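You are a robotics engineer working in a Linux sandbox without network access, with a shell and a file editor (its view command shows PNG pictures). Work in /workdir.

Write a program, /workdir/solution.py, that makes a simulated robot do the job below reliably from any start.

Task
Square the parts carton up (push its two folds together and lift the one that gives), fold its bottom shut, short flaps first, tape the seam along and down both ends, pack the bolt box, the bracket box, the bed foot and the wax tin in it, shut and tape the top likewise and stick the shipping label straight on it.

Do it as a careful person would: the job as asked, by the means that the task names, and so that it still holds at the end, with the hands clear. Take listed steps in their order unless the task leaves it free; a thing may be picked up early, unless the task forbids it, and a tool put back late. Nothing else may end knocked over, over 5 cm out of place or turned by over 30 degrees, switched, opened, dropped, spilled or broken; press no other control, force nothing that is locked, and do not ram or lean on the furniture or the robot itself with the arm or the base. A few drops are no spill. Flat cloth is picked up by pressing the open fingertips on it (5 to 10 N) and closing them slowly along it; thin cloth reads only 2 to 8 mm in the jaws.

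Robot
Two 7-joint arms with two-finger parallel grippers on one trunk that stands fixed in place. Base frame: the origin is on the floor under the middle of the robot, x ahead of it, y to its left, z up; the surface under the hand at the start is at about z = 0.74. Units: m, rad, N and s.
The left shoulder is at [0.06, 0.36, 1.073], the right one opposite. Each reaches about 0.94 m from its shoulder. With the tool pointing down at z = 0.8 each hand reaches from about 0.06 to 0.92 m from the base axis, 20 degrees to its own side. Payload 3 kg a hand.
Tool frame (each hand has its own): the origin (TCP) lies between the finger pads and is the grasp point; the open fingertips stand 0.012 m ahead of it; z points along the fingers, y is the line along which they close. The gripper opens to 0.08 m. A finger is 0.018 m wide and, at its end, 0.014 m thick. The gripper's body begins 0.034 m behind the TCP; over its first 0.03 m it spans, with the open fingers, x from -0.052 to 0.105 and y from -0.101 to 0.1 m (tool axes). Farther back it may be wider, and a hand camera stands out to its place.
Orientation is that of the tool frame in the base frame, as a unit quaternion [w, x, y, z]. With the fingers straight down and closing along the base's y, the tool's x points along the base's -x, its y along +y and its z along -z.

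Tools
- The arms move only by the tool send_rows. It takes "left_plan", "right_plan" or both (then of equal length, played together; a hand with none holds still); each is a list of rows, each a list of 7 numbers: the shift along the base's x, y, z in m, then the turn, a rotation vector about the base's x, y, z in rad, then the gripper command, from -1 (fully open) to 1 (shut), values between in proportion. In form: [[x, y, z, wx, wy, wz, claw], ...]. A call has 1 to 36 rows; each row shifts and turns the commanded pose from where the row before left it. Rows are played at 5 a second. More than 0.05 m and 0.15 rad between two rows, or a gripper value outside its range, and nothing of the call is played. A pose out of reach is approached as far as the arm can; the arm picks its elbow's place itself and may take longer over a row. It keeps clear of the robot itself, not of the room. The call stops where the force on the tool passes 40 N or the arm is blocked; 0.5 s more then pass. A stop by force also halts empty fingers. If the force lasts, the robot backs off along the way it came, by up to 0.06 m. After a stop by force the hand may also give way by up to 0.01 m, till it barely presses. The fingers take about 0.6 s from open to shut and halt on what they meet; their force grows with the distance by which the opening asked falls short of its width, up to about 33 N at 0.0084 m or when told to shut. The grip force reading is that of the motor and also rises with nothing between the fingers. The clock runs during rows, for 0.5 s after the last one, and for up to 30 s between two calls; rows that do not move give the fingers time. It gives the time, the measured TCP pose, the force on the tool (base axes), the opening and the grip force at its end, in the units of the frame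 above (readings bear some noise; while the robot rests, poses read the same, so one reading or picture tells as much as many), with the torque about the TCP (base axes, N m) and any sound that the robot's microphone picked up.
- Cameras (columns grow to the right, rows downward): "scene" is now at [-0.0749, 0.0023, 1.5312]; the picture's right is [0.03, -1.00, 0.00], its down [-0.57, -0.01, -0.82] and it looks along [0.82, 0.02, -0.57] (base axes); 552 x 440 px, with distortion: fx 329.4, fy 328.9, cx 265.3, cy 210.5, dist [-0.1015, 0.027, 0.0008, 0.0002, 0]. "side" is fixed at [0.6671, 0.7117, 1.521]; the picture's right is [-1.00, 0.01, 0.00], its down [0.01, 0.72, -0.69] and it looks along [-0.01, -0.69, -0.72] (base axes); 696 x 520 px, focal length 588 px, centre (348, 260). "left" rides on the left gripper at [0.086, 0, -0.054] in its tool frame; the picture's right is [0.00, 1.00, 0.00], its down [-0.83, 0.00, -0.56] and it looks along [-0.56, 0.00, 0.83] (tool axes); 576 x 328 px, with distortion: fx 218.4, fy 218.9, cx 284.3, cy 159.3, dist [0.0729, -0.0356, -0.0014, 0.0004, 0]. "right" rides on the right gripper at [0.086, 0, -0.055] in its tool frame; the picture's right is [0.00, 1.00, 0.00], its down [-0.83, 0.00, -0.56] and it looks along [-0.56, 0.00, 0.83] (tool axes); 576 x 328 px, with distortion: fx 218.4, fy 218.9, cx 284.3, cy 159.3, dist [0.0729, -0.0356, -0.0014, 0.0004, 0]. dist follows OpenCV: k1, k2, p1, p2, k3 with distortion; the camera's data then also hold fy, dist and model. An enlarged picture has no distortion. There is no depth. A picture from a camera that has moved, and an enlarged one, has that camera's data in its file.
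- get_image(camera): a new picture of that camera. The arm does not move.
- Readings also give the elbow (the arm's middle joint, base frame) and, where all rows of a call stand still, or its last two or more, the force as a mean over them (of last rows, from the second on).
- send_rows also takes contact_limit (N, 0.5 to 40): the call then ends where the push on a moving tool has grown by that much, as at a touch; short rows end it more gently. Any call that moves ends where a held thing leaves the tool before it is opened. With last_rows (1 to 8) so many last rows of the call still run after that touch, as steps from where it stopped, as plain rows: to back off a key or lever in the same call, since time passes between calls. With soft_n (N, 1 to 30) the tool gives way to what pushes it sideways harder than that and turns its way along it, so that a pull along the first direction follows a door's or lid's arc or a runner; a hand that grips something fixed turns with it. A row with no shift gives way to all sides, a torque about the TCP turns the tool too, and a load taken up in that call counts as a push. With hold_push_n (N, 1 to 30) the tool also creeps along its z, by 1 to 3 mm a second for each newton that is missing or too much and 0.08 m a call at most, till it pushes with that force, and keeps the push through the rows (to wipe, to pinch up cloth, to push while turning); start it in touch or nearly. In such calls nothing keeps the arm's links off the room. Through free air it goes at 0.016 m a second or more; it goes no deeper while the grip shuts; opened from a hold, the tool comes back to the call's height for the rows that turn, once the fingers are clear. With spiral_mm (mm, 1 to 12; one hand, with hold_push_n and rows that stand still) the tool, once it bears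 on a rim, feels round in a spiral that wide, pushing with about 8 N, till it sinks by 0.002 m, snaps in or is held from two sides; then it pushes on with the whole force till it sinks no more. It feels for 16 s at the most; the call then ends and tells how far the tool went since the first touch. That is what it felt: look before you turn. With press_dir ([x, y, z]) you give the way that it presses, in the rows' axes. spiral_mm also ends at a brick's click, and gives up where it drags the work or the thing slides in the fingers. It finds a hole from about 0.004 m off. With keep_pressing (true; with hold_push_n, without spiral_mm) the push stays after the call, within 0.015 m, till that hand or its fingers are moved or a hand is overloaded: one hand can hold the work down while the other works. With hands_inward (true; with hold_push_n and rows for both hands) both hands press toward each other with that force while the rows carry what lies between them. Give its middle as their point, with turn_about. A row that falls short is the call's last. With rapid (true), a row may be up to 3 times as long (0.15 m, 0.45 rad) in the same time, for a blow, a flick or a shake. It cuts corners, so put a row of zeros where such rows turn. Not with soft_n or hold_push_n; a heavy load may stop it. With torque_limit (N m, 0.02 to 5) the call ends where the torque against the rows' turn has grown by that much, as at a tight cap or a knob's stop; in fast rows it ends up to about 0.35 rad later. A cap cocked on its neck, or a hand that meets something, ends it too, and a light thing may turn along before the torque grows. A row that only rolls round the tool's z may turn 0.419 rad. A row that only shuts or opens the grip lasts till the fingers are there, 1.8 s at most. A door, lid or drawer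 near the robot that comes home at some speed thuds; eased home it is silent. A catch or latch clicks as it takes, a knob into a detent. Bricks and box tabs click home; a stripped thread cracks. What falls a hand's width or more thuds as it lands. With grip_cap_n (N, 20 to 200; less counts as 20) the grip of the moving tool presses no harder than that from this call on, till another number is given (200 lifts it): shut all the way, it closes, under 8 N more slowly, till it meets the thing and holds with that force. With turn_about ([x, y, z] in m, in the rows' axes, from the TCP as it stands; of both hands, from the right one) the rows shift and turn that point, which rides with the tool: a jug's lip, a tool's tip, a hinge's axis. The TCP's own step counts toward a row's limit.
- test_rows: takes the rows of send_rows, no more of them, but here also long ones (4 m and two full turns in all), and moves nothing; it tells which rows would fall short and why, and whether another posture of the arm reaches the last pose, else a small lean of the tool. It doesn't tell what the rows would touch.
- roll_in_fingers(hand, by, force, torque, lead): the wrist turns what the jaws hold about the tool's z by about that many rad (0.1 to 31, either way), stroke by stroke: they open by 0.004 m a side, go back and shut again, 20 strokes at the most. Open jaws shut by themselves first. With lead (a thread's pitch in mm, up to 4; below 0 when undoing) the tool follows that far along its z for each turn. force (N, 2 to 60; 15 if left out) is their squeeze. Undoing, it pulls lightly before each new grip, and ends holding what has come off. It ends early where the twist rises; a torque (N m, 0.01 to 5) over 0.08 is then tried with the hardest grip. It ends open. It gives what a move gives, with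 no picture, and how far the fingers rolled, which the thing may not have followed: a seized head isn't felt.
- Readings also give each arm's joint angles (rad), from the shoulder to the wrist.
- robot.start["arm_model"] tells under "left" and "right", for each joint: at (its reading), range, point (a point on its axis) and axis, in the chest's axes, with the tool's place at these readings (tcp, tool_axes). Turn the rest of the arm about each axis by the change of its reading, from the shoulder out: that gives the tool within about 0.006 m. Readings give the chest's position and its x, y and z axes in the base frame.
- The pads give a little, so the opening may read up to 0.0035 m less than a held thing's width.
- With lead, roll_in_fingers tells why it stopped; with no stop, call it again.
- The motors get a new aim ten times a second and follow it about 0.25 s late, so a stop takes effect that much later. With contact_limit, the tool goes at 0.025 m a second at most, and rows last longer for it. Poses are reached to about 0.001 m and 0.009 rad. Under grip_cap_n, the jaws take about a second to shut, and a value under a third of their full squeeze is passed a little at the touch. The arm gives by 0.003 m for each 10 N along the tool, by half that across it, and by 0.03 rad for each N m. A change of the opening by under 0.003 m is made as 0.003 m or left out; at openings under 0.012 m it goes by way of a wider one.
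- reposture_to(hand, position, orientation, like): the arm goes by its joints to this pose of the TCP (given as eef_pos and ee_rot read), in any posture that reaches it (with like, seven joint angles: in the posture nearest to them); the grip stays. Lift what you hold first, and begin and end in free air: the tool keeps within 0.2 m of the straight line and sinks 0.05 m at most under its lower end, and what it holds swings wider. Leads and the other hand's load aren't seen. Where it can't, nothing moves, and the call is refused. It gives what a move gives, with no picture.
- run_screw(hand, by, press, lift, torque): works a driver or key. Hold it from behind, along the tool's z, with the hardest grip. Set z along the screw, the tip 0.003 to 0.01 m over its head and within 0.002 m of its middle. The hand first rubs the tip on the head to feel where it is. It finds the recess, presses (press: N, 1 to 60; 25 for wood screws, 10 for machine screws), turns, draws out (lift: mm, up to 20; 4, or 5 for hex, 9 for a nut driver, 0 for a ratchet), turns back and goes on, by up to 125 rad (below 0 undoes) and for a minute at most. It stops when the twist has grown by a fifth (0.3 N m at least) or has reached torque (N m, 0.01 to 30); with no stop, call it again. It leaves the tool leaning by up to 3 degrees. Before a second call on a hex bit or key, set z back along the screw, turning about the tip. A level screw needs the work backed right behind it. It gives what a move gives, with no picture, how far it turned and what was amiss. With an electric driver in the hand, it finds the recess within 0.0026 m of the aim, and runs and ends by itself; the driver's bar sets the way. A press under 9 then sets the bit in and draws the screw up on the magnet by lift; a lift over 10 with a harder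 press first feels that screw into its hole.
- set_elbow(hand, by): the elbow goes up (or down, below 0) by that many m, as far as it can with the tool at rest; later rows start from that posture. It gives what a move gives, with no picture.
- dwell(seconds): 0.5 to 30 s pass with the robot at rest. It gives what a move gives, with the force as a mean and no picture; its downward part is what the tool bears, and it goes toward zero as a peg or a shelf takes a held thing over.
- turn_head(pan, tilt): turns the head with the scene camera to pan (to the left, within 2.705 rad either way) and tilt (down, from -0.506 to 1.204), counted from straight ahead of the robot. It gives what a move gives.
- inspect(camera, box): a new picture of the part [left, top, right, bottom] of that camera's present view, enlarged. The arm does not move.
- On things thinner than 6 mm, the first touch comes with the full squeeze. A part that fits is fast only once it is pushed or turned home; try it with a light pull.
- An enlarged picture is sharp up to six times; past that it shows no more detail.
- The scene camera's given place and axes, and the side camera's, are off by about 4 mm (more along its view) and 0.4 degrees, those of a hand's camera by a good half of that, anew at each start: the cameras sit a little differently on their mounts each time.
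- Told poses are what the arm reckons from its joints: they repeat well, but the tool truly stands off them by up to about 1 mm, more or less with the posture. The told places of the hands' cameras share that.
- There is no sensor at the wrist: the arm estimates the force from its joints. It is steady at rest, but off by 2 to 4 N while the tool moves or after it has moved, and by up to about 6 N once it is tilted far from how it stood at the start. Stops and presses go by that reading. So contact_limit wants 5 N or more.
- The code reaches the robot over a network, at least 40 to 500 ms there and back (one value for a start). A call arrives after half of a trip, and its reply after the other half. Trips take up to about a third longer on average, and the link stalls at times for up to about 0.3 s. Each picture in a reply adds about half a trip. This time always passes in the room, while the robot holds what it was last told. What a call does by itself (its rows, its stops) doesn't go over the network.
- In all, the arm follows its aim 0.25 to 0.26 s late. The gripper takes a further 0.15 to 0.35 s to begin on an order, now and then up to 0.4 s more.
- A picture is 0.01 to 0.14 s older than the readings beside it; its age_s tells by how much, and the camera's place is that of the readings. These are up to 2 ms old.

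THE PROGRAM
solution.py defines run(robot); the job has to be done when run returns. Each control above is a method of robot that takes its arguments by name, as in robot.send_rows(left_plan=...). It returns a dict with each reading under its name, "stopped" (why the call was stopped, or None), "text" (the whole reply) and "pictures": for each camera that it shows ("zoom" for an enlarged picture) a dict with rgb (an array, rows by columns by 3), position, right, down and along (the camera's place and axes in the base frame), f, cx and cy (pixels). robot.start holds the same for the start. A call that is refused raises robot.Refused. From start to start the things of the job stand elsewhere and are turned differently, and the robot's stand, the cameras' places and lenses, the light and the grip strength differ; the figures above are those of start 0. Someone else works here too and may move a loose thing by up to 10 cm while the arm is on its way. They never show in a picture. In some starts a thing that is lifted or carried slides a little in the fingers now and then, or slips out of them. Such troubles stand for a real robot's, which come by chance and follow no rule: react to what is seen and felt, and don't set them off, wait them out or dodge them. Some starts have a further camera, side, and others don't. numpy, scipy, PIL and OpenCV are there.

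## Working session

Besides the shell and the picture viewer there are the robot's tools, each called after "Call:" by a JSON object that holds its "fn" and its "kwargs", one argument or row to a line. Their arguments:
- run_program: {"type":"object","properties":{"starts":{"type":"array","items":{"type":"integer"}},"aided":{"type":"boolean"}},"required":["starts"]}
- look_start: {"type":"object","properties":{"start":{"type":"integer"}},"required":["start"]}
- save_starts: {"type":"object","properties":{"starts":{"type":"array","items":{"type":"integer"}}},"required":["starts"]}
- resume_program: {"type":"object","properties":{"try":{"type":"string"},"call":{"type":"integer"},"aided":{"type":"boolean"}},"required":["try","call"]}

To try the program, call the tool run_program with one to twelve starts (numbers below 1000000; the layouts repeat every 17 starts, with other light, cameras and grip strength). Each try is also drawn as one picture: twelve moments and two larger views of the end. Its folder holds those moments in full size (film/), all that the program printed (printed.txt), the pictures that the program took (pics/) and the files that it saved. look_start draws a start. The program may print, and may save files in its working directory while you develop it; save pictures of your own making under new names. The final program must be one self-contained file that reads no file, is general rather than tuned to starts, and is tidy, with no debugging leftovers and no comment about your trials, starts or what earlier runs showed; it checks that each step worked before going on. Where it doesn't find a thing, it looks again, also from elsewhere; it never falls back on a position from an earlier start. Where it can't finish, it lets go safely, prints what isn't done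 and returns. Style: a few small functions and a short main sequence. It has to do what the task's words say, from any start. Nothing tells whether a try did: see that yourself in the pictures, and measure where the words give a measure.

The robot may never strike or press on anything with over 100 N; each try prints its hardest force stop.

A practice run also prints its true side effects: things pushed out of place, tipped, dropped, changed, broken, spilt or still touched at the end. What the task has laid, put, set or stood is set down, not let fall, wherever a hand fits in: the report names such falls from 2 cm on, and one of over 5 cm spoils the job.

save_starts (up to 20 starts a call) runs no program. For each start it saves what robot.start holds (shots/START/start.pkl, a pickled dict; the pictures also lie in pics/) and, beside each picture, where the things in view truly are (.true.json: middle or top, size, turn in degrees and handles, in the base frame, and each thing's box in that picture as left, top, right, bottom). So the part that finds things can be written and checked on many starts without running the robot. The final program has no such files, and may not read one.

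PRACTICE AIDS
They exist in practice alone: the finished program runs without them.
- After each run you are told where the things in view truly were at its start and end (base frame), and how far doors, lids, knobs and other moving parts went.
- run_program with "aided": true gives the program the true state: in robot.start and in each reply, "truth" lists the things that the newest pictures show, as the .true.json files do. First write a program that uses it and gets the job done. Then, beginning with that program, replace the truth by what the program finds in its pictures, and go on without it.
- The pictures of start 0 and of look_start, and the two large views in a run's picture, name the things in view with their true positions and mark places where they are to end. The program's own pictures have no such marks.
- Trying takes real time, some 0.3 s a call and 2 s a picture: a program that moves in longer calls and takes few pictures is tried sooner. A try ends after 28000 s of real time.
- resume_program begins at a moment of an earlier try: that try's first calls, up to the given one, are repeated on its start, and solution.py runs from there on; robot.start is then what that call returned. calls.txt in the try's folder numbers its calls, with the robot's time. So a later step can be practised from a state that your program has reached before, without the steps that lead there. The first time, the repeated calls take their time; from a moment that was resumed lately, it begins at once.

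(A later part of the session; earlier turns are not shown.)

```bash
cd /workdir/dev; cat src/50_pack.py src/55_fallen.py src/60_label.py
```

```text
# ---------------------------------------------------------------- planning grasps

def balls(xs, ys, zs, radius):
    return [(x, y, z, radius) for x in xs for y in ys for z in zs]


# The hand as balls in the tool frame: body, camera, plug, last link and, at the end, the fingers.
HAND = np.array(balls((-0.018, 0, 0.018), np.linspace(-0.089, 0.089, 11), (-0.046, -0.07, -0.093), 0.012)
                + balls((0.079, 0.095), (-0.006, 0.006), (-0.059, -0.072), 0.011)
                + balls((-0.041,), (-0.03, 0, 0.03), (-0.053, -0.07), 0.012)
                + balls((0,), (0,), (-0.15, -0.18, -0.21), 0.052)
                + balls((0,), (-0.045, 0.045), (0.002, -0.012, -0.027), 0.01))
FLAT_CARTON = [Part(2 * FLAT_L, 2 * FLAT_W, 0.0125)]
OPEN_CARTON = [Part(0.335, 0.155, 0.162), Part(0.225, 0.295, 0.14)]
FLOOR = TABLE + CARD

# The hand only fits into the carton with its fingers closing along it, so the items make two stacks at its middle.
# For each item: its place across the carton, the height at which it is let go, the hand's turn and its leans.
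Stowage = namedtuple("Stowage", "across release turn leans")
STOWAGE = {"bolt box": Stowage(0.031, FLOOR + 0.006, -90, (25, 30)),
           "bracket box": Stowage(0.034, FLOOR + 0.038, 90, (-5, 0)),
           "bed foot": Stowage(-0.045, FLOOR + 0.013, 90, (25,)),
           "wax tin": Stowage(-0.044, FLOOR + 0.041, 90, (15, 20))}

Grasp = namedtuple("Grasp", "hand pick put room")


def hand_points(pose):
    points = HAND[:, :3].copy()
    if pose.gap == SHUT:
        points[-6:, 1] *= 0.15
    return pose.p + points @ pose.R.T


def forearm_points(hand, pose):
    """The wrist's centre, and the forearm's end, which carries it from one side."""
    centre = wrist(hand, pose)
    aside = np.cross(centre - pose.p, pose.R[:, 2])
    return [centre, centre + 0.08 * SIDE[hand] * aside / np.linalg.norm(aside)]


def play(hand, pose):
    """How far the arm is from being stretched straight, and its wrist from its stops in turning and bending."""
    span, fingers = wrist(hand, pose) - SHOULDER[hand], pose.R[:, 2]
    length, heading = np.linalg.norm(span), np.arctan2(span[1], span[0])
    twist = abs(SIDE[hand] * (wrist_yaw(hand, pose.R) - np.degrees(heading)) + 45)
    forearm_slope = np.arcsin(span[2] / length) - np.arccos(min((length ** 2 + 0.0475) / (0.786 * length), 1))
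    bend = forearm_slope + np.arctan2(-fingers[2], fingers[:2] @ [np.cos(heading), np.sin(heading)])
    return min(reach_left(hand, pose), 0.002 * (145 - twist), 0.05 * (bend + 0.2))


def distances(points, obstacles):
    """Each point's distance from the nearest of the obstacles, which are (place, parts) pairs."""
    gaps = []
    for place, parts in obstacles:
        for part in parts:
            d = np.abs((points - place.point(part.along, part.across)) @ spin(Z, place.yaw))
            if part.round:
                d[:, 0], d[:, 1] = np.hypot(d[:, 0], d[:, 1]), 0
            gaps.append(np.linalg.norm(np.maximum(d - [part.length / 2, part.width / 2, part.height], 0), axis=1))
    return np.min(gaps, axis=0)


def room_at(hand, pose, obstacles):
    """The least margin that the arm has in this pose: in its reach, over the table and among the obstacles."""
    reach = play(hand, pose)
    if reach < 0:
        return reach
    points, radii = np.vstack([forearm_points(hand, pose), hand_points(pose)]), np.r_[0.06, 0.055, HAND[:, 3]]
    return min(reach, (points[:, 2] - radii - TABLE)[:-6].min(), (distances(points, obstacles) - radii).min())


def on_item(item, point, yaw, lean, offset=0.0, roll=0):
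    """The hand high up on an item that stands on `point`."""
    part = item.parts[0]
    height = max(part.height - (0.008 if roll else 0.003),
                 0.004 + 0.012 * cos(lean) + 0.009 * abs(sin(lean)) + 0.048 * abs(sin(roll)))
    return Pose(point + spin(Z, yaw) @ [offset, 0, height], tool(yaw, 0, roll) @ spin(Y, lean))


def best_of(options):
    """Of (grasp, cost) pairs, the grasp with the most room that reaches least toward the back of the table."""
    def merit(option):
        (hand, pick, put, room), cost = option
        outermost = (hand_points(pick)[:, 0] + HAND[:, 3]).max()
        turning = abs(wrist_yaw(hand, pick.R) - wrist_yaw(hand, put.R))
        return min(room, 0.012) + 0.1 * min(room, 0.04) - 0.15 * max(outermost - 0.95, 0) - 1.5e-5 * turning - cost

    return max(options, key=merit)[0]


def plan_packing(item, place, carton, obstacles):
    """Chooses the hand, its heading and its lean for taking the item straight into the carton."""
    part, (across, release, turn, leans) = item.parts[0], STOWAGE[item.name]
    headings, offsets = (range(0, 360, 15), [0]) if part.round else ([place.yaw, place.yaw + 180], [0, -0.012, 0.012])
    options = []
    for hand, yaw, lean, offset, tilt in product(SIDE, headings, leans, offsets, (0, -10, 10)):
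        pick = on_item(item, place.point(), yaw, lean + tilt, offset)
        put = on_item(item, carton.point(0, across, release + abs(sin(tilt)) * part.length / 4),
                      carton.yaw + turn, lean, offset)
        room = min(play(hand, put), room_at(hand, pick, [*obstacles, (carton, OPEN_CARTON)]))
        options.append((Grasp(hand, pick, put, room), 0.3 * abs(offset) + 0.0005 * abs(tilt)))
    return best_of(options)


def plan_fetching(item, place, carton, obstacles, free_places):
    """For an item that cannot be packed from where it stands: a move to a place from which it can."""
    headings, offset = (range(0, 360, 10), 0.007) if item.parts[0].round else (place.yaw + np.r_[0, 180], 0.02)
    options = []
    for hand, yaw, askew, lean, shift, roll in product(SIDE, headings, [0] if item.parts[0].round else [0, -15, 15],
                                                       range(-35, 56, 5), (0, -offset, offset), (0, -16, 16)):
        pick = on_item(item, place.point(), yaw + askew, lean, shift, roll)
        options.append((Grasp(hand, pick, pick, room_at(hand, pick, obstacles)),
                        0.0002 * abs(roll) + 0.0001 * abs(askew) + 0.00002 * abs(lean) + 0.05 * abs(shift)))
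    hand, pick, _, room = best_of(options)
    puts = []
    for free, turn in product(free_places if room > 0 else [], (0, 45, -45, 90, -90)):
        goal = replace(free, yaw=place.yaw + turn)
        put = shifted(carried(pick, place, goal), 0.003 * Z)
        if room_at(hand, put, obstacles) > min(room, 0.012):
            puts.append((plan_packing(item, goal, carton, obstacles).room, put))
            if puts[-1][0] > 0.01 or len(puts) > 20:
                break
    if not puts:
        raise Snag(f"no room for a hand at the {item.name}")
    return Grasp(hand, pick, max(puts, key=lambda option: option[0])[1], room)


# ---------------------------------------------------------------- packing

def way_into(carton, item):
    """Shifts from the item's place in the carton: in clear of the wall, then over to it, past the other stack."""
    across, release, _, _ = STOWAGE[item.name]
    inward, rim = -0.012 * np.sign(across) * spin(Z, carton.yaw) @ Y, (carton.rim - release) * Z
    return [inward + rim + 0.03 * Z, inward + rim - 0.008 * Z, rim - 0.028 * Z]


def carry(rig, item, grasp, way, clear):
    """Takes the item from under the hand, over things at the height `clear`, and sets it down by `way`."""
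    hand, pick, put, _ = grasp
    width, way = item.parts[0].width, [shifted(put, shift) for shift in way]
    rig.move(speed=0.015, **{hand: [shifted(pick, 0.03 * Z), pick]})
    rig.grip(hand, SHUT)
    if not -0.008 < rig.gap(hand) - width < 0.012:
        raise Snag(f"missed the {item.name}")
    try:
        rig.move(speed=0.015, **{hand: shifted(pick, 0.03 * Z)})
        rig.travel(clear, **{hand: way[0]})
        rig.move(speed=0.012, **{hand: way})
    except Snag:
        if rig.holds(hand):
            rig.travel(clear, **{hand: shifted(pick, 0.03 * Z)})
        raise
    rig.set_down([hand], put.p[2], force=12)
    rig.grip(hand, width + 0.02)
    rig.move(speed=0.02, **{hand: way[::-1]})


# ---------------------------------------------------------------- a gun that has fallen

HANDLE_END = -0.138                      # held here, the gun swings down between the fingers
HANGING = 0.292                          # how far it then hangs down


def nudge(rig, points, gun, obstacles):
    """Takes a fingertip through the points, of which the first two lie clear of the gun."""
    options = []
    for hand, yaw, lean in product(SIDE, range(0, 360, 15), range(-60, 46, 15)):
        path = [at(point, tool(yaw, lean), (-0.009 * np.sign(lean), 0, 0.012), SHUT) for point in points]
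        room = min(room_at(hand, pose, [*obstacles, gun] if k < 2 else obstacles) for k, pose in enumerate(path))
        options.append((min(room, 0.012) + 0.1 * room - 0.00004 * abs(lean), hand, path))
    room, hand, path = max(options, key=itemgetter(0))
    if room < -0.008:
        raise Failed("no hand gets at the fallen tape gun")
    rig.travel(1.05, **{hand: path[0]})
    rig.move(speed=0.012, **{hand: path[1:]})


def tip_gun(rig, lie, gun, obstacles):
    """Pushes over the gun that stands on edge, so that its hub comes up."""
    roll = lie.parts[0]
    nudge(rig, [gun.point(roll.along - 0.01, across * np.sign(roll.across), TABLE + height)
                for across, height in ((0.085, 0.14), (0.085, 0.078), (0.068, 0.078), (0.043, 0.092),
                                       (0.012, 0.098), (-0.017, 0.094), (-0.017, 0.16))], (gun, lie.parts), obstacles)


def drag_gun(rig, lie, gun, goal, obstacles):
    """Presses on the roll of the flat-lying gun and draws it to `goal`."""
    roll = lie.parts[0]
    nudge(rig, [place.point(roll.along, roll.across, TABLE + height)
                for place, height in ((gun, 0.11), (gun, 0.075), (gun, 0.049), (goal, 0.049), (goal, 0.1))],
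          (gun, lie.parts), obstacles)


def laying_down(rest, flip):
    """Poses that swing the hanging gun's head forward, and bring its handle back and down."""
    return [Pose(rest.point(HANDLE_END + 0.26 * (1 - sin(a)), HANDLE.across, TABLE + 0.029 * sin(a) + HANGING * cos(a)),
                 spin(Z, rest.yaw) @ spin(Y, a / 4 - 45) @ tool(flip)) for a in range(10, 91, 10)]


def plan_hanging(lie, gun, obstacles):
    """The room for the right hand at the end of the handle, the hand's pose there and its turn against the gun."""
    options = []
    for flip, lean in product((0, 180), range(-30, 31, 15)):
        pick = Pose(gun.point(HANDLE_END, lie.parts[2].across, TABLE + 0.029), tool(gun.yaw + flip, lean))
        room = room_at("right", pick, [*obstacles, (gun, lie.parts[:2])])
        options.append((min(room, 0.015) - 0.00005 * abs(lean), pick, flip + 180 * (lie is GUN_ON_BACK)))
    return max(options, key=itemgetter(0))


def within_reach(lie, gun, obstacles):
    """The place nearby to which the gun is best drawn, for the right hand to get at the end of its handle."""
    def merit(goal):
        outline = goal.point() + np.vstack([corners(part) for part in lie.parts]) @ spin(Z, goal.yaw).T
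        return (plan_hanging(lie, goal, obstacles)[0] + min(distances(outline, obstacles).min(), 0.01)
                + min(goal.x - 0.64, 0) - 0.02 * np.hypot(goal.x - gun.x, goal.y - gun.y))

    return max((Place(gun.x + x, gun.y + y, gun.yaw)
                for x, y in product(np.arange(-0.3, 0.11, 0.03), np.arange(-0.18, 0.13, 0.03))), key=merit)


def hang_and_lay(rig, pick, path):
    """Lifts the gun by the end of its handle till it hangs, and lays it down along `path`."""
    rig.move(right=[shifted(pick, 0.03 * Z), pick], speed=0.015)
    grip_handle(rig)
    rig.move(right=shifted(pick, 0.2 * Z), speed=0.02)
    rig.travel(TABLE + HANGING + 0.06, right=path[0])
    rig.move(right=path, speed=0.02)
    rig.grip("right", 0.06)
    rig.move(right=shifted(path[-1], 0.06 * Z), speed=0.02)


# ---------------------------------------------------------------- the label

LABEL_ACROSS = -0.038                    # beside the seam, on the near flap
LABEL_POSTURE = [-0.9, 1.1, 1.2, 1.9, -1.9, 0.7, -0.3]


def on_label(label, back=0.0, up=0.0, gap=None):
    """The left hand at the end of the label that overhangs its feeder."""
    return at(label.point(0, -0.0515, TABLE + 0.077 + up), tool(label.yaw, 0, 52), (0, 0, back), gap)


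def reach_label(rig, label):
    rig.reposture("left", on_label(label, 0.035, 0.13), LABEL_POSTURE)
    rig.move(left=on_label(label, 0.035, gap=0.048))


def take_label(rig, label):
    rig.move(left=on_label(label), speed=0.012)
    rig.grip("left", SHUT)
    rig.move(left=[on_label(label, up=0.05), on_label(label, 0.015, 0.11)], speed=0.008)


def over_carton(carton, along, height):
    """The left hand holding the label steeply, to lay it down toward the far end."""
    return Pose(carton.point(along, LABEL_ACROSS, carton.rim + CARD + height), tool(carton.yaw - 90, 0, 30))


def rub_down(rig, carton, points, stay=False):
    """Presses the right fingertips on (along, across) points of the label."""
    def finger(along, across, height):
        return at(carton.point(along, LABEL_ACROSS + across, carton.rim + CARD + height),
                  tool(carton.yaw + 135, -60), (0.009, 0, 0.012), SHUT)

    for point in points:
        rig.move(right=finger(*point, 0.012), speed=0.025)
        rig.press("right", finger(*point, 0), 0.006)
        if not (stay and point == points[-1]):
            rig.move(right=finger(*point, 0.012), speed=0.015)


def stick_label(rig, carton):
    """Lays the label on; the right hand holds it down while it is peeled off the left finger."""
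    beside = at(carton.point(0.08, LABEL_ACROSS - 0.06, carton.rim + 0.04), tool(carton.yaw + 135, -60), gap=SHUT)
    rig.travel(0.99, left=over_carton(carton, 0, 0.125), right=beside)
    rig.move(left=[over_carton(carton, -0.008, 0.07), over_carton(carton, -0.026, 0.048),
                   over_carton(carton, -0.0335, 0.033)], speed=0.007)
    rub_down(rig, carton, [(0.035, -0.018), (0.008, -0.018)], stay=True)
    rig.grip("left", 0.015)
    rig.move(left=[over_carton(carton, -0.06, 0.045), over_carton(carton, -0.09, 0.07)], speed=0.007)
    rig.move(left=over_carton(carton, -0.14, 0.17), right=shifted(rig.aim["right"], 0.018 * Z))
    rub_down(rig, carton, [(-0.025, 0), (-0.042, 0), (0, 0), (0.04, 0.01)])
    rig.move(right=beside)
```

```bash
cd /workdir/dev; cat src/70_job.py src/90_dev.py
```

```text
# ---------------------------------------------------------------- the job

FLAT, TUBE = Lying(0, 0), Lying(0, 0, opening=90)
# The angles of the long and the short flaps at each stage.
RAISED, SHORT_IN, FOLDED, TAPED = (0, 0), (0, 95), (40, 95), (90, 95)
HALF_OPENED, OPENED, OPENED_SHORT_IN = (SPREAD, 0), (SPREAD, -42), (SPREAD, 95)
VIEWPOINTS = (0.15, 0, -0.08), (0.02, 0.16, -0.05), (0.1, -0.07, -0.02), (-0.07, 0.05, 0)


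class Job:
    """The robot and what it has seen."""

    def __init__(self, robot):
        self.rig = Rig(robot)
        self.scene = self.seen_at = self.carton = None
        self.loose = [GUN, FEEDER, *ITEMS]
        self.places, self.lies = {}, {}  # where, and which way up, each loose thing was last seen
        self.lifted = set()              # the names of those that may have fallen
        self.contents_before = {}        # how the carton looked inside before each item was taken to it
        self.rim = UPSIDE_DOWN
        self.gun_rest = None

    def scenes(self):
        """The table from above and then, for as long as more are asked for, from elsewhere."""
        if self.seen_at is not self.rig.state:
            self.rig.home()
            self.scene, self.seen_at = Scene(self.rig.pictures(BOTH)), self.rig.state
        yield self.scene
        for shift in VIEWPOINTS:
            self.rig.move(**{hand: shifted(HOME[hand], np.multiply(shift, (1, side, 1))) for hand, side in SIDE.items()})
            yield Scene(self.rig.pictures(BOTH))

    def see_carton(self, *stages):
        shapes = [stage if isinstance(stage, Lying) else Carton(0, 0, 0, self.rim, *stage) for stage in stages]
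        for scene in self.scenes():
            self.carton = scene.carton(shapes)
            if self.carton:
                return self.carton
        raise Failed("cannot find the carton")

    def find(self, thing, scene):
        """Notes how and where the thing lies, if it is in view."""
        others = [(place, [corners(part) for part in parts]) for place, parts in self.obstacles(thing, (GUN, FEEDER))]
        ways = [thing, *FALLEN.get(thing.name, [])] if thing.name in self.lifted else [thing]
        found = scene.thing(ways, [(self.carton, carton_solids(self.carton)), *others])
        if found:
            self.lies[thing.name], self.places[thing.name] = found
        return found

    def survey(self, needed):
        """Notes where the loose things stand, and keeps looking for those that are `needed`."""
        missing = self.loose
        for scene in self.scenes():
            missing = [thing for thing in missing if not self.find(thing, scene)]
            names = [thing.name for thing in missing if thing in needed]
            if not names:
                return
        raise Failed(f"cannot find the {names[0]}")

    def confirm(self, hand, thing):
        """A close look from the hand that is about to take the thing."""
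        place = self.places[thing.name]
        seen = Scene(self.rig.pictures([hand])).thing_near(self.lies[thing.name], place)
        if not seen or not seen.near(place, 0.018, 15):
            raise Snag(f"the {thing.name} is no longer there")
        self.lifted.add(thing.name)
        return seen

    def obstacles(self, but, among=None):
        return [(self.places[thing.name], self.lies[thing.name].parts) for thing in among or self.loose
                if thing.name in self.places and thing.name != but.name]

    def spot(self):
        """The work spot, out of the gun's way but no farther from the right shoulder."""
        aside = max(self.places[GUN.name].y + 0.245 - SPOT.y, 0)
        return replace(SPOT, x=SPOT.x - 0.5 * aside, y=SPOT.y + aside)

    def flat_spot(self):
        return Place(0.615, np.clip(self.places[GUN.name].y + 0.28, -0.055, 0.11), 90)


# Each step looks first. It returns True if it sees its work done, and otherwise does the next part of it.

def lay_out(job):
    """Brings the flat carton to where both hands get at its folds."""
    flat = job.see_carton(FLAT).flat()
    job.survey([thing for thing in job.loose if thing.name not in job.places])
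    if flat.near(job.flat_spot(), 0.02, 6):
        return True
    job.rig.travel(**{hand: on_flat(flat, side, 0.12, OPEN) for hand, side in SIDE.items()})
    seen = Scene(job.rig.pictures(BOTH)).carton([FLAT])
    if not seen or not seen.flat().near(flat, 0.02, 10):
        raise Snag("the carton is no longer there")
    slide_flat(job.rig, flat, job.flat_spot())


def move_item(job, item, grasp, way, clear):
    job.rig.travel(clear, **{grasp.hand: shifted(grasp.pick, 0.035 * Z - 0.03 * grasp.pick.R[:, 2], OPEN)})
    pick = carried(grasp.pick, job.places[item.name], job.confirm(grasp.hand, item))
    del job.places[item.name]
    carry(job.rig, item, grasp._replace(pick=pick), way, clear)


def fetch(job, item, carton, in_the_way, clear):
    """Moves an item that cannot be packed from where it stands."""
    place, obstacles = job.places[item.name], [*job.obstacles(but=item), in_the_way]
    points = np.array(list(product(np.arange(0.62, 0.87, 0.04), np.arange(-0.5, 0.51, 0.04), [TABLE])))
    clearance = np.minimum(distances(points, [*obstacles, (carton, OPEN_CARTON)]), job.scene.inside_table(points) + 0.02)
    order = np.argsort(0.15 * np.linalg.norm(points - place.point(), axis=1) - np.minimum(clearance, 0.11))
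    free_places = [Place(*points[k, :2]) for k in order if clearance[k] > 0.075]
    move_item(job, item, plan_fetching(item, place, carton, obstacles, free_places), [0.04 * Z], clear)


def gather(job):
    """While the carton is still flat, fetches the items that it would later bar the way to."""
    flat = job.see_carton(FLAT)
    job.survey(ITEMS)
    carton = Carton(**vars(job.spot()), long_flaps=SPREAD)
    for item in sorted(ITEMS, key=lambda item: -job.places[item.name].x):
        if plan_packing(item, job.places[item.name], carton, job.obstacles(but=item)).room < 0.005:
            return fetch(job, item, carton, (flat, FLAT_CARTON), 0.88)
    return True


def square(job):
    lying = job.see_carton(FLAT, TUBE)
    if lying.opening > 75:
        return True
    if not lying.flat().near(job.flat_spot(), 0.04, 12):
        lay_out(job)
    else:
        break_open(job.rig, lying.flat())
        square_up(job.rig, job.see_carton(FLAT).flat())


def stand(job):
    carton = job.see_carton(FLAT, TUBE, RAISED)
    if isinstance(carton, Carton):
        return True
    if square(job):
        stand_up(job.rig, carton, job.spot())


def shut(job):
    carton = job.see_carton(RAISED, SHORT_IN, FOLDED, OPENED, OPENED_SHORT_IN)
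    if carton.long_flaps > 20:
        return True
    if not carton.near(job.spot(), 0.015, 6):
        shift_by_flap(job.rig, carton, job.spot())
    elif carton.short_flaps < 30:
        fold_short_flaps(job.rig, carton)
    else:
        fold_long_flaps(job.rig, carton)


def restore_gun(job):
    """Makes the next move that brings a fallen gun back to where and how it lay."""
    lie, gun = job.lies[GUN.name], job.places[GUN.name]
    obstacles = [*job.obstacles(but=GUN), (job.carton, [box_around(np.vstack(carton_solids(job.carton)))])]
    if lie in (GUN_ON_ROLLER, GUN_ON_TREAD):
        return tip_gun(job.rig, lie, gun, obstacles)
    room, pick, flip = plan_hanging(lie, gun, obstacles)
    if room < 0.002:
        return drag_gun(job.rig, lie, gun, within_reach(lie, gun, obstacles), obstacles)
    job.rig.travel(1.05, right=shifted(pick, 0.035 * Z - 0.03 * pick.R[:, 2], OPEN))
    hang_and_lay(job.rig, carried(pick, gun, job.confirm("right", GUN)), laying_down(job.gun_rest, flip))


def is_taped(job):
    carton = job.see_carton(TAPED)
    if job.scene.tape_along(carton) < 1:
        return False
    job.rig.travel(**{hand: facing_end(carton, side) for hand, side in SIDE.items()})
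    return Scene(job.rig.pictures(BOTH)).tape_down_ends(carton)


def tape(job):
    rig, carton = job.rig, job.see_carton(FOLDED, TAPED)
    job.survey([GUN])
    gun = job.places[GUN.name]
    if job.gun_rest and not (job.lies[GUN.name] is GUN and gun.near(job.gun_rest, 0.035, 20, period=360)):
        return restore_gun(job)
    if is_taped(job):
        return True
    hold_shut(rig, carton)
    reach_gun(rig, gun)
    gun = job.confirm("right", GUN)
    job.gun_rest = job.gun_rest or gun
    hold = grip_gun(rig, gun)
    try:
        hold = lift_gun(rig, gun, hold)
        lay_tape(rig, carton, hold)
    finally:
        rig.back_off(["left"])
        if rig.holds("right"):
            put_gun_back(rig, carton, job.gun_rest, hold)


def turn(job):
    carton = job.see_carton(TAPED)
    if job.scene.tape_along(carton) < 0.5:
        job.rim = UPRIGHT
        return True
    turn_over(job.rig, carton, job.spot())


def spread(job):
    carton = job.see_carton(RAISED, HALF_OPENED, OPENED)
    if not carton.near(job.spot(), 0.015, 6):
        shift_by_flap(job.rig, carton, job.spot())
    elif carton.long_flaps > SPREAD + 20:
        spread_long_flaps(job.rig, carton)
    elif carton.short_flaps > -22:
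        spread_short_flaps(job.rig, carton)
    else:
        return True


def pack(job, item):
    carton = job.see_carton(OPENED)
    contents = job.scene.contents(carton)
    changed = np.abs(contents - job.contents_before.get(item.name, contents)).max(axis=3) > 0.15
    if changed.mean() > 0.05 and not job.find(item, job.scene):
        job.loose.remove(item)
        return True
    if not carton.near(job.spot(), 0.04, 15):
        return shift_by_flap(job.rig, carton, job.spot())
    job.survey([item])
    grasp = plan_packing(item, job.places[item.name], carton, job.obstacles(but=item))
    if grasp.room < 0.002:
        return fetch(job, item, carton, (carton, OPEN_CARTON), 0.97)
    job.contents_before[item.name] = contents
    move_item(job, item, grasp, way_into(carton, item), 0.97)


def label(job):
    carton = job.see_carton(TAPED)
    stuck = job.scene.thing_near(STUCK_LABEL, Place(*carton.point(0, LABEL_ACROSS)[:2], carton.yaw))
    if stuck and not stuck.near(carton, 0.08, 8):
        raise Failed("the label sits askew")
    if stuck:
        return True
    job.survey([FEEDER])
    reach_label(job.rig, job.places[FEEDER.name])
    take_label(job.rig, job.confirm("left", FEEDER))
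    stick_label(job.rig, carton)


STEPS = [("lay the flat carton out", lay_out), ("bring the parts within reach", gather),
         ("square the carton up", square), ("stand it on end", stand),
         ("fold its bottom shut", shut), ("tape the bottom", tape),
         ("turn the carton over", turn), ("open its top", spread),
         *((f"pack the {item.name}", partial(pack, item=item)) for item in ITEMS),
         ("fold the top shut", shut), ("tape the top", tape), ("stick the label on", label)]


def complete(job, step):
    """Repeats the step till it sees its work done."""
    trouble = "it does not come out right"
    for _ in range(14):
        try:
            if step(job):
                return
        except (Snag, job.rig.robot.Refused) as snag:
            trouble = snag
            job.rig.back_off()
    raise Failed(trouble)


def run(robot):
    job = Job(robot)
    for number, (_, step) in enumerate(STEPS):
        try:
            complete(job, step)
        except Failed as reason:
            with suppress(Snag, robot.Refused):
                job.rig.home()
            print(f"Stopped: {reason}. Not done:", "; ".join(name for name, _ in STEPS[number:]))
            return
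    print("The carton is packed, taped and labelled.")


# ================================================================ development harness
import pickle, time, sys, os
np.set_printoptions(precision=3, suppress=True, linewidth=200)
_LOG = open('log.txt', 'w')
def log(*a): print(*a, file=_LOG, flush=True)
FIRST = 0; LAST = 99; EXTRA_CAMS = (); CALLS = [0]
_move = Rig.move
def _logged(self, *a, **k):
    try:
        _move(self, *a, **k)
    except Snag as e:
        f = sys._getframe(1)
        while f.f_code.co_name in ('both', 'travel', 'grip', 'press', '_press_logged', 'feel_end', '<lambda>'): f = f.f_back
        log('!  STOP', f.f_code.co_name, f.f_lineno, 'call', CALLS[0], str(e)[:200]); raise
    finally:
        f = sys._getframe(1)
        while f.f_code.co_name in ('both', 'travel', 'grip', 'press', '_press_logged', 'feel_end', '<lambda>'): f = f.f_back
        o = '.%5.1f #%d %s%s' % (self.state['t'], CALLS[0], f.f_code.co_name[:12], '' if sys._getframe(1) is f else '/' + sys._getframe(1).f_code.co_name[:2])
        show = False
        for h in SIDE:
            if h in k:
                F = np.array(self.state[h + '_wrist_force']); e = (self.pose(h).p - self.aim[h].p) * 1e3
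                r = Rotation.from_matrix(self.pose(h).R @ self.aim[h].R.T).magnitude()
                if np.abs(F).max() > 5 or np.abs(e).max() > 2.5 or r > 0.04 or sys._getframe(1).f_code.co_name == 'grip':
                    show = True
                    o += ' %s F%d,%d,%d e%.0f,%.0f,%.0f g%.1f' % (h[0], *F.round(), *e, self.gap(h) * 1e3) + (' r%.2f' % r if r > 0.04 else '')
        snd = [l for l in self.state['text'].split('\n') if 'sound' in l or 'short' in l]
        if show or snd: log(('!' if snd else '') + o, *[x[:100] for x in snd])
Rig.move = _logged
_N = [0]; TRUTH = {}; SEEN = {}
def _pictures(self, cameras):
    T = {}; P = {}
    for c in (*cameras, *(EXTRA_CAMS if len(cameras) > 1 else ())):
        r = self.robot.get_image(camera=c); t = r.get('truth') or []
        for x in (t.get('things', []) if isinstance(t, dict) else t): T[x['name']] = x
        P[c] = r['pictures'][c]
    _N[0] += 1; TRUTH.clear(); TRUTH.update(T); tag = sys._getframe(1).f_code.co_name
    pickle.dump((P, T, {h: (*self.pose(h)[:2], self.gap(h)) for h in SIDE}, STEP[0]), open('L%02d_%s.pkl' % (_N[0], STEP[0]), 'wb'))
    o = ''
    for k, x in T.items():
        if 'centre' in x and 'tilt' in x and not k.startswith('parts carton'):
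            v = np.r_[x['centre'], x['yaw'], x['tilt']]
            if k in SEEN and (np.abs(v - SEEN[k])[:3].max() > 0.004 or abs(v[4] - SEEN[k][4]) > 5): o += ' | %s %.3f,%.3f,%.3f y%.0f t%.0f' % (k, *v)
            SEEN[k] = v
    if 'parts carton' in T: o = fmt(true_any(T)) + o
    log('%5.1f #%d L%02d %s %s' % (self.state['t'], CALLS[0], _N[0], STEP[0] + ('' if tag == 'scenes' else '*'), o))
    return [P[c] for c in cameras]
Rig.pictures = _pictures
def true_any(T):
    f = T['parts carton']; c = np.array(f['centre'])
    a = next((v['now'] if ('left' in k or 'right' in k) else 180 - v['now'] for k, v in T.items() if k.endswith('wall') and 'now' in v), None)
    if not 60 < f['tilt'] < 120:
        p = Place(*c[:2], f['yaw']).facing(90); a = 0 if a is None else a
        return Lying(*p.point(-0.075 * cos(a))[:2], p.yaw, a)
    a = 88 if a is None else a
    n = spin(Z, f['yaw']) @ Y
    n = n * np.sign(n @ (np.mean([v.get('centre', v.get('top')) for k, v in T.items() if k.startswith('parts carton ') and 'front' not in k] or [c], 0) - c))
    down = c[2] > 0.83; u = np.cross(n, Z) * (1 if down else -1)
    m = c + HALF_W * (n * sin(a) + u * cos(a)); w = 'bottom' if down else 'top'
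    def mean(*names):
        v = [T['parts carton %s %s flap' % (k, w)]['now'] for k in names if 'parts carton %s %s flap' % (k, w) in T]
        return float(np.mean(v)) if v else 90.
    return Carton(m[0], m[1], f['yaw'], UPSIDE_DOWN if down else UPRIGHT, mean('front', 'back'), mean('left', 'right'), a - 90).facing(-45)
def fmt(p): return ' '.join('%s%.3f' % (k[:1], v) if k in ('x', 'y') else '%s%.0f' % (k[:2], v) if k != 'rim' else 'UP' if v < 0.88 else 'DN' for k, v in vars(p).items())
_see=Job.see_carton
def _see_logged(self, *stages):
    f = _see(self, *stages); o = '   saw ' + fmt(f).replace(' sk0', '')
    if 'parts carton' in TRUTH:
        c = true_any(TRUTH); e = 1e3 * (f.x - c.x), 1e3 * (f.y - c.y), wrap(f.yaw - c.yaw, 180)
        o = ('!' if np.hypot(*e[:2]) > 6 or abs(e[2]) > 3 or type(f) != type(c) else ' ') + '  saw %s e%.0f,%.0f,%.1f' % (fmt(f).split(' ', 3)[3].replace(' sk0', ''), *e)
    log(o); return f
Job.see_carton = _see_logged
def _err(thing, p):
    x = TRUTH.get(thing.name)
    if not x or not p: return None
    return 1e3 * (p.x - x['centre'][0]), 1e3 * (p.y - x['centre'][1]), wrap(p.yaw - x['yaw'], 360 if thing is GUN else 180) * (len(thing.headings) > 1)
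_find = Job.find
def _find_logged(self, thing, scene):
    r = _find(self, thing, scene); p = r and r[1]; e = _err(thing, p)
    if r and (r[0] is not thing or thing is GUN and self.gun_rest and not p.near(self.gun_rest, 0.02, 10, 360)): log('!  FALLEN', thing.name, [thing, *FALLEN[thing.name]].index(r[0]), fmt(p))
    elif e and (np.hypot(*e[:2]) > 12 or abs(e[2]) > 8): log('!  found', thing.name, 'e%.0f,%.0f,%.0f' % e)
    return r
Job.find = _find_logged
_near = Scene.thing_near
def _near_logged(self, thing, place):
    p = _near(self, thing, place); e = _err(FEEDER if thing is STUCK_LABEL else thing, p)
    log('   near', thing.name, p and 'moved %.0f,%.0f,%.0f' % (1e3 * (p.x - place.x), 1e3 * (p.y - place.y), p.yaw - place.yaw), 'e%.1f,%.1f,%.1f' % e if e else ''); return p
Scene.thing_near = _near_logged
for _name, _st in (('tape_along', [(a, 0) for a in np.linspace(-0.09, 0.09, 10)]), ('tape_down_ends', [(sd * 0.1136, d) for sd in (1, -1) for d in (0.015, 0.025, 0.04, 0.055)])):
    def _w(self, c, f=getattr(Scene, _name), st=_st, n=_name):
        log('  ', n, *['%d' % (100 * self.yellowing(c, *a)) for a in st]); return f(self, c)
    setattr(Scene, _name, _w)
_pack = pack
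def pack(job, item):
    if item.name in job.contents_before:
        next(job.scenes()); c = job.scene.contents(job.scene.carton([Carton(0, 0, 0, job.rim, *OPENED)]))
        log('   changed', (np.abs(c - job.contents_before[item.name]).max(axis=3) > 0.15).mean(axis=(1, 2)).round(2))
    return _pack(job, item)
STEPS = [(n, partial(pack, item=st.keywords['item']) if isinstance(st, partial) else st) for n, st in STEPS]
_see_hold = see_hold
def true_hold(rig):
    x = TRUTH.get(GUN.name)
    if not x: return ''
    P = rig.pose('right'); fr = P.R @ tool(90, -67).T; c, h = [1e3 * fr.T @ (np.array(v) - P.p) for v in (x['centre'], x['handles'][0])]
    return 'true al%.1f y%.1f sag%.1f' % (11 - (c[2] + h[2]) / 2, c[1], -np.degrees(np.arctan2(h[1] - c[1], h[2] - c[2])))
def see_hold(rig, start, **k):
    h = _see_hold(rig, start, **k); log('   hold al%.1f ac%.1f up%.1f sag%.1f' % (1e3 * h.along, 1e3 * h.across, 1e3 * h.up, h.sag), true_hold(rig), 'gap %.1f' % (1e3 * rig.gap('right'))); return h
_lay = lay_tape
def lay_tape(rig, carton, hold):
    _lay(rig, carton, hold)
_press = Rig.press
def _press_logged(self, hand, pose, give, *a):
    d = _press(self, hand, pose, give, *a)
    if a: log('   felt wall %.1f' % (1e3 * d - 11))
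    return d
Rig.press = _press_logged
_stick = stick_label
def stick_label(rig, carton):
    rig.pictures(['left']); _stick(rig, carton)
def project(P, pts):
    d = np.asarray(pts, float) - P['position']
    z = d @ P['along']; x = d @ P['right'] / z; y = d @ P['down'] / z
    if P.get('dist') is not None:
        k1, k2, p1, p2, k3 = P['dist']; r2 = x * x + y * y; s = 1 + k1 * r2 + k2 * r2 * r2 + k3 * r2 ** 3
        x, y = x * s + 2 * p1 * x * y + p2 * (r2 + 2 * x * x), y * s + p1 * (r2 + 2 * y * y) + 2 * p2 * x * y
    return np.stack([P['cx'] + P['f'] * x, P['cy'] + P.get('fy', P['f']) * y], -1)
STEP = ['']
_complete = complete
def complete(job, step):
    STEP[0] = getattr(step, '__name__', None) or 'pack' + step.keywords['item'].name[:3].strip()
    def logged(job):
        try: return step(job)
        except (Snag, job.rig.robot.Refused) as e: log('!  SNAG', type(e).__name__, str(e)[:200]); raise
    _complete(job, logged)
_move_item = move_item
def move_item(job, item, g, *a):
    lean = [np.degrees(np.arcsin(p.R[2, 0])) for p in (g.pick, g.put)]
    log('   grasp %s %s y%d>%d d%d>%d roll%d r%d to %s' % (item.name, g.hand[0], wrist_yaw(g.hand, g.pick.R), wrist_yaw(g.hand, g.put.R), *np.round(lean), np.degrees(np.arcsin(g.pick.R[2, 1])), 1e3 * g.room, g.put.p))
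    _move_item(job, item, g, *a)
class Counted:
    def __init__(s, robot): s._r = robot; s.start = robot.start; s.Refused = robot.Refused
    def __getattr__(s, name):
        def call(**k):
            CALLS[0] += 1; return getattr(s._r, name)(**k)
        return call
def prepare(job): pass
def finish(job): pass
def run(robot):
    robot = Counted(robot)
    if 'left_eef_pos' not in robot.start: robot.start = robot.dwell(seconds=0.5)
    job = Job(robot); rig = job.rig
    for h in SIDE:
        rig.aim[h] = rig.aim[h]._replace(gap=SHUT if rig.state[h + '_grasp_force'] > 10 else min(rig.gap(h), OPEN))
    try:
        prepare(job)
        for _, step in STEPS[FIRST:LAST]: complete(job, step)
        finish(job); log('DONE t=%.0f' % rig.state['t'])
    except Exception as e:
        import traceback; tb = traceback.extract_tb(e.__traceback__)
        log('! EXC', repr(e)[:200], [(f.name, f.lineno) for f in tb][1:])
```

```bash
cd /workdir/dev; ./mk t0.py; cp -r src /tmp/w/src_058; wc ../solution.py
```

```text
 1667  9748 80655 ../solution.py
```

Call:
{"fn": "run_program", "kwargs": {
  "starts": [22,30,31,32,23,34,35,36,37,38,39,40],
  "aided": true
}}

```text
start 22: the program ran to its end; ended at 582 s after 288 calls; force stops 9, the hardest at 54 N; side effects: none; picture: runs/058_start22/film.png
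truly, at the start (base frame, m): parts carton middle [0.715, 0.095, 0.742], turned -90.0 degrees; bolt box middle [0.692, 0.331, 0.756], turned 173.0 degrees; parts carton inside top [0.67, 0.095, 0.818], turned -90.0 degrees; bracket box middle [0.861, -0.474, 0.757], turned -27.0 degrees; bed foot middle [0.821, 0.45, 0.758], turned -124.0 degrees; wax tin middle [0.759, -0.483, 0.752], turned 63.0 degrees; shipping label middle [0.856, 0.33, 0.815], turned -90.0 degrees; parts carton back bottom flap middle [0.626, -0.055, 0.751], turned to 0.0 degrees (shut 90.0, open 0.0); parts carton back wall middle [0.715, -0.055, 0.751], turned to 178.0 degrees (shut 90.0, open 0.0); red tape gun middle [0.764, -0.271, 0.769], turned 10.0 degrees; parts carton back top flap middle [0.804, -0.055, 0.751], turned to 0.0 degrees (shut 90.0, open 0.0); parts carton front bottom flap middle [0.626, 0.095, 0.742], turned to 0.0 degrees (shut 90.0, open 0.0); parts carton left bottom flap middle [0.63, 0.13, 0.748], turned to 0.0 degrees (shut 90.0, open 0.0); parts carton left wall middle [0.715, 0.13, 0.748], turned to 2.0 degrees (shut 90.0, open 0.0)
truly, at the end (base frame, m): parts carton middle [0.511, -0.157, 0.854], turned -122.0 degrees; bolt box middle [0.692, 0.331, 0.756], turned 173.0 degrees; parts carton inside top [0.515, -0.068, 0.855], turned -122.0 degrees; bracket box middle [0.861, -0.474, 0.757], turned -27.0 degrees; bed foot middle [0.821, 0.45, 0.758], turned -124.0 degrees; wax tin middle [0.759, -0.483, 0.752], turned 63.0 degrees; shipping label middle [0.856, 0.33, 0.815], turned -90.0 degrees; parts carton right wall middle [0.551, -0.094, 0.965], turned to 91.1 degrees (shut 90.0, open 0.0); parts carton right top flap middle [0.623, -0.139,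 0.962], turned to 5.2 degrees (shut 90.0, open 0.0); parts carton right bottom flap middle [0.513, -0.069, 0.927], turned to 91.4 degrees (shut 90.0, open 0.0); parts carton back wall middle [0.594, -0.027, 0.854], turned to 88.9 degrees (shut 90.0, open 0.0); parts carton back top flap middle [0.669, -0.075, 0.854], turned to -0.0 degrees (shut 90.0, open 0.0); parts carton back bottom flap middle [0.53, -0.032, 0.853], turned to 89.7 degrees (shut 90.0, open 0.0); parts carton front bottom flap middle [0.489, -0.098, 0.854], turned to 90.0 degrees (shut 90.0, open 0.0); parts carton front top flap middle [0.587, -0.204, 0.854], turned to 1.3 degrees (shut 90.0, open 0.0); parts carton left bottom flap middle [0.514, -0.065, 0.78], turned to 89.7 degrees (shut 90.0, open 0.0)
truly, parts that move: parts carton back bottom flap turns from 90 (shut) to 0 (open) degrees: 0 at the start, -2.4 to 90.5 on the way, 89.7 at the end; parts carton back wall turns from 90 (shut) to 0 (open) degrees: 178 at the start, 45 to 178 on the way, 88.9 at the end; parts carton back top flap turns from 90 (shut) to 0 (open) degrees: 0 at the start, -1 to 4 on the way, -0 at the end; parts carton front bottom flap turns from 90 (shut) to 0 (open) degrees: 0 at the start, -1.4 to 90.4 on the way, 90 at the end; parts carton left bottom flap turns from 90 (shut) to 0 (open) degrees: 0 at the start, 0 to 154.5 on the way, 89.7 at the end; parts carton left wall turns from 90 (shut) to 0 (open) degrees: 2 at the start, 2 to 135.1 on the way, 87.4 at the end; parts carton left top flap turns from 90 (shut) to 0 (open) degrees: 0 at the start, 0 to 2.7 on the way, 1.3 at the end; parts carton front top flap turns from 90 (shut) to 0 (open) degrees: 0 at the start, -0.2 to 3.7 on the way, 1.3 at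 the end

start 30: the program ran to its end; ended at 262 s after 110 calls; force stops 1, the hardest at 40 N; side effects: none; picture: runs/058_start30/film.png
truly, at the start (base frame, m): parts carton middle [0.715, 0.095, 0.742], turned -90.0 degrees; bolt box middle [0.813, 0.473, 0.756], turned -8.0 degrees; parts carton inside top [0.67, 0.095, 0.818], turned -90.0 degrees; bracket box middle [0.711, -0.484, 0.757], turned -121.0 degrees; bed foot middle [0.626, 0.328, 0.758], turned 38.0 degrees; wax tin middle [0.847, -0.43, 0.752], turned 155.0 degrees; shipping label middle [0.856, 0.33, 0.815], turned -90.0 degrees; parts carton right bottom flap middle [0.63, -0.09, 0.744], turned to -0.0 degrees (shut 90.0, open 0.0); parts carton back bottom flap middle [0.626, -0.055, 0.751], turned to 0.0 degrees (shut 90.0, open 0.0); parts carton left bottom flap middle [0.63, 0.13, 0.748], turned to 0.0 degrees (shut 90.0, open 0.0); parts carton left wall middle [0.715, 0.13, 0.748], turned to 2.0 degrees (shut 90.0, open 0.0); parts carton front bottom flap middle [0.626, 0.095, 0.742], turned to 0.0 degrees (shut 90.0, open 0.0); parts carton right wall middle [0.715, -0.09, 0.744], turned to 2.0 degrees (shut 90.0, open 0.0); parts carton back wall middle [0.715, -0.055, 0.751], turned to 178.0 degrees (shut 90.0, open 0.0); parts carton left top flap middle [0.8, 0.13, 0.748], turned to 0.0 degrees (shut 90.0, open 0.0); label feeder middle [0.886, 0.33, 0.777], turned -90.0 degrees
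truly, at the end (base frame, m): parts carton middle [0.599, -0.004, 0.866], turned -48.0 degrees; bolt box middle [0.822, 0.502, 0.756], turned 68.0 degrees; parts carton inside top [0.656, 0.048, 0.911], turned -48.0 degrees; bracket box middle [0.711, -0.484, 0.757], turned -121.0 degrees; bed foot middle [0.626, 0.328, 0.758], turned 38.0 degrees; wax tin middle [0.847, -0.43, 0.752], turned 155.0 degrees; shipping label middle [0.856, 0.33, 0.815], turned -90.0 degrees; parts carton left bottom flap middle [0.608, 0.099, 0.913], turned to 90.0 degrees (shut 90.0, open 0.0); parts carton front bottom flap middle [0.628, 0.022, 0.917], turned to 90.3 degrees (shut 90.0, open 0.0); parts carton back bottom flap middle [0.689, 0.069, 0.917], turned to 90.3 degrees (shut 90.0, open 0.0); parts carton left wall middle [0.584, 0.128, 0.866], turned to 87.5 degrees (shut 90.0, open 0.0); parts carton right bottom flap middle [0.709, -0.009, 0.907], turned to 99.4 degrees (shut 90.0, open 0.0); parts carton right wall middle [0.734, -0.038, 0.866], turned to 87.5 degrees (shut 90.0, open 0.0); parts carton back wall middle [0.718, 0.094, 0.866], turned to 92.5 degrees (shut 90.0, open 0.0); parts carton left top flap middle [0.584, 0.128, 0.782], turned to 0.0 degrees (shut 90.0, open 0.0)
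truly, parts that move: parts carton right bottom flap turns from 90 (shut) to 0 (open) degrees: -0 at the start, -0 to 172 on the way, 99.4 at the end; parts carton back bottom flap turns from 90 (shut) to 0 (open) degrees: 0 at the start, -2.2 to 90.3 on the way, 90.3 at the end; parts carton left bottom flap turns from 90 (shut) to 0 (open) degrees: 0 at the start, 0 to 153.4 on the way, 90 at the end; parts carton left wall turns from 90 (shut) to 0 (open) degrees: 2 at the start, 2 to 135.1 on the way, 87.5 at the end; parts carton front bottom flap turns from 90 (shut) to 0 (open) degrees: 0 at the start, -1.4 to 90.3 on the way, 90.3 at the end; parts carton right wall turns from 90 (shut) to 0 (open) degrees: 2 at the start, 2 to 135.1 on the way, 87.5 at the end; parts carton back wall turns from 90 (shut) to 0 (open) degrees: 178 at the start, 45 to 178 on the way, 92.5 at the end; parts carton left top flap turns from 90 (shut) to 0 (open) degrees: 0 at the start, 0 to 0 on the way, 0 at the end

start 31: the program ran to its end; ended at 636 s after 282 calls; force stops 0; side effects: none; picture: runs/058_start31/film.png
truly, at the start (base frame, m): parts carton middle [0.715, 0.095, 0.742], turned -90.0 degrees; bolt box middle [0.91, 0.174, 0.756], turned -165.0 degrees; parts carton inside top [0.67, 0.095, 0.818], turned -90.0 degrees; bracket box middle [0.879, -0.418, 0.757], turned 89.0 degrees; bed foot middle [0.792, 0.47, 0.758], turned 39.0 degrees; wax tin middle [0.799, -0.483, 0.752], turned 31.0 degrees; shipping label middle [0.856, 0.33, 0.815], turned -90.0 degrees; parts carton left bottom flap middle [0.63, 0.13, 0.748], turned to 0.0 degrees (shut 90.0, open 0.0); parts carton left wall middle [0.715, 0.13, 0.748], turned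 to 2.0 degrees (shut 90.0, open 0.0); parts carton front bottom flap middle [0.626, 0.095, 0.742], turned to 0.0 degrees (shut 90.0, open 0.0); parts carton left top flap middle [0.8, 0.13, 0.748], turned to 0.0 degrees (shut 90.0, open 0.0); label feeder middle [0.886, 0.33, 0.777], turned -90.0 degrees; parts carton back bottom flap middle [0.626, -0.055, 0.751], turned to 0.0 degrees (shut 90.0, open 0.0); parts carton front top flap middle [0.804, 0.095, 0.742], turned to 0.0 degrees (shut 90.0, open 0.0); red tape gun middle [0.764, -0.271, 0.769], turned 10.0 degrees; parts carton back wall middle [0.715, -0.055, 0.751], turned to 178.0 degrees (shut 90.0, open 0.0)
truly, at the end (base frame, m): parts carton middle [0.607, -0.014, 0.792], turned 137.0 degrees; bolt box middle [0.677, 0.068, 0.759], turned 47.0 degrees; parts carton inside top [0.659, 0.042, 0.748], turned 137.0 degrees; bracket box middle [0.673, 0.067, 0.792], turned 46.0 degrees; bed foot middle [0.625, 0.013, 0.761], turned -4.0 degrees; wax tin middle [0.623, 0.013, 0.792], turned -12.0 degrees; shipping label middle [0.856, 0.33, 0.815], turned -90.0 degrees; parts carton back top flap middle [0.689, 0.083, 0.871], turned to 43.4 degrees (shut 90.0, open 0.0); parts carton front top flap middle [0.625, 0.005, 0.87], turned to 44.5 degrees (shut 90.0, open 0.0); parts carton left top flap middle [0.71, -0.007, 0.84], turned to 89.4 degrees (shut 90.0, open 0.0); parts carton right top flap middle [0.604, 0.095, 0.836], turned to 95.1 degrees (shut 90.0, open 0.0); parts carton left wall middle [0.739, -0.032, 0.792], turned to 87.5 degrees (shut 90.0, open 0.0); parts carton back wall middle [0.707, 0.103, 0.792], turned to 92.5 degrees (shut 90.0, open 0.0); label feeder middle [0.886, 0.33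, 0.777], turned -90.0 degrees; parts carton right wall middle [0.575, 0.12, 0.792], turned to 87.5 degrees (shut 90.0, open 0.0); red tape gun middle [0.819, -0.027, 0.767], turned 44.0 degrees
truly, parts that move: parts carton left bottom flap turns from 90 (shut) to 0 (open) degrees: 0 at the start, 0 to 154.8 on the way, 89.7 at the end; parts carton left wall turns from 90 (shut) to 0 (open) degrees: 2 at the start, 2 to 135.1 on the way, 87.5 at the end; parts carton front bottom flap turns from 90 (shut) to 0 (open) degrees: 0 at the start, -1.5 to 90.4 on the way, 90 at the end; parts carton left top flap turns from 90 (shut) to 0 (open) degrees: 0 at the start, -77 to 156.7 on the way, 89.4 at the end; parts carton back bottom flap turns from 90 (shut) to 0 (open) degrees: 0 at the start, -2.4 to 90.5 on the way, 90 at the end; parts carton front top flap turns from 90 (shut) to 0 (open) degrees: 0 at the start, -113.6 to 90.3 on the way, 44.5 at the end; parts carton back wall turns from 90 (shut) to 0 (open) degrees: 178 at the start, 45 to 178 on the way, 92.5 at the end; parts carton back top flap turns from 90 (shut) to 0 (open) degrees: 0 at the start, -116.5 to 90.3 on the way, 43.4 at the end

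start 32: the program ran to its end; ended at 666 s after 315 calls; force stops 0; side effects: none; picture: runs/058_start32/film.png
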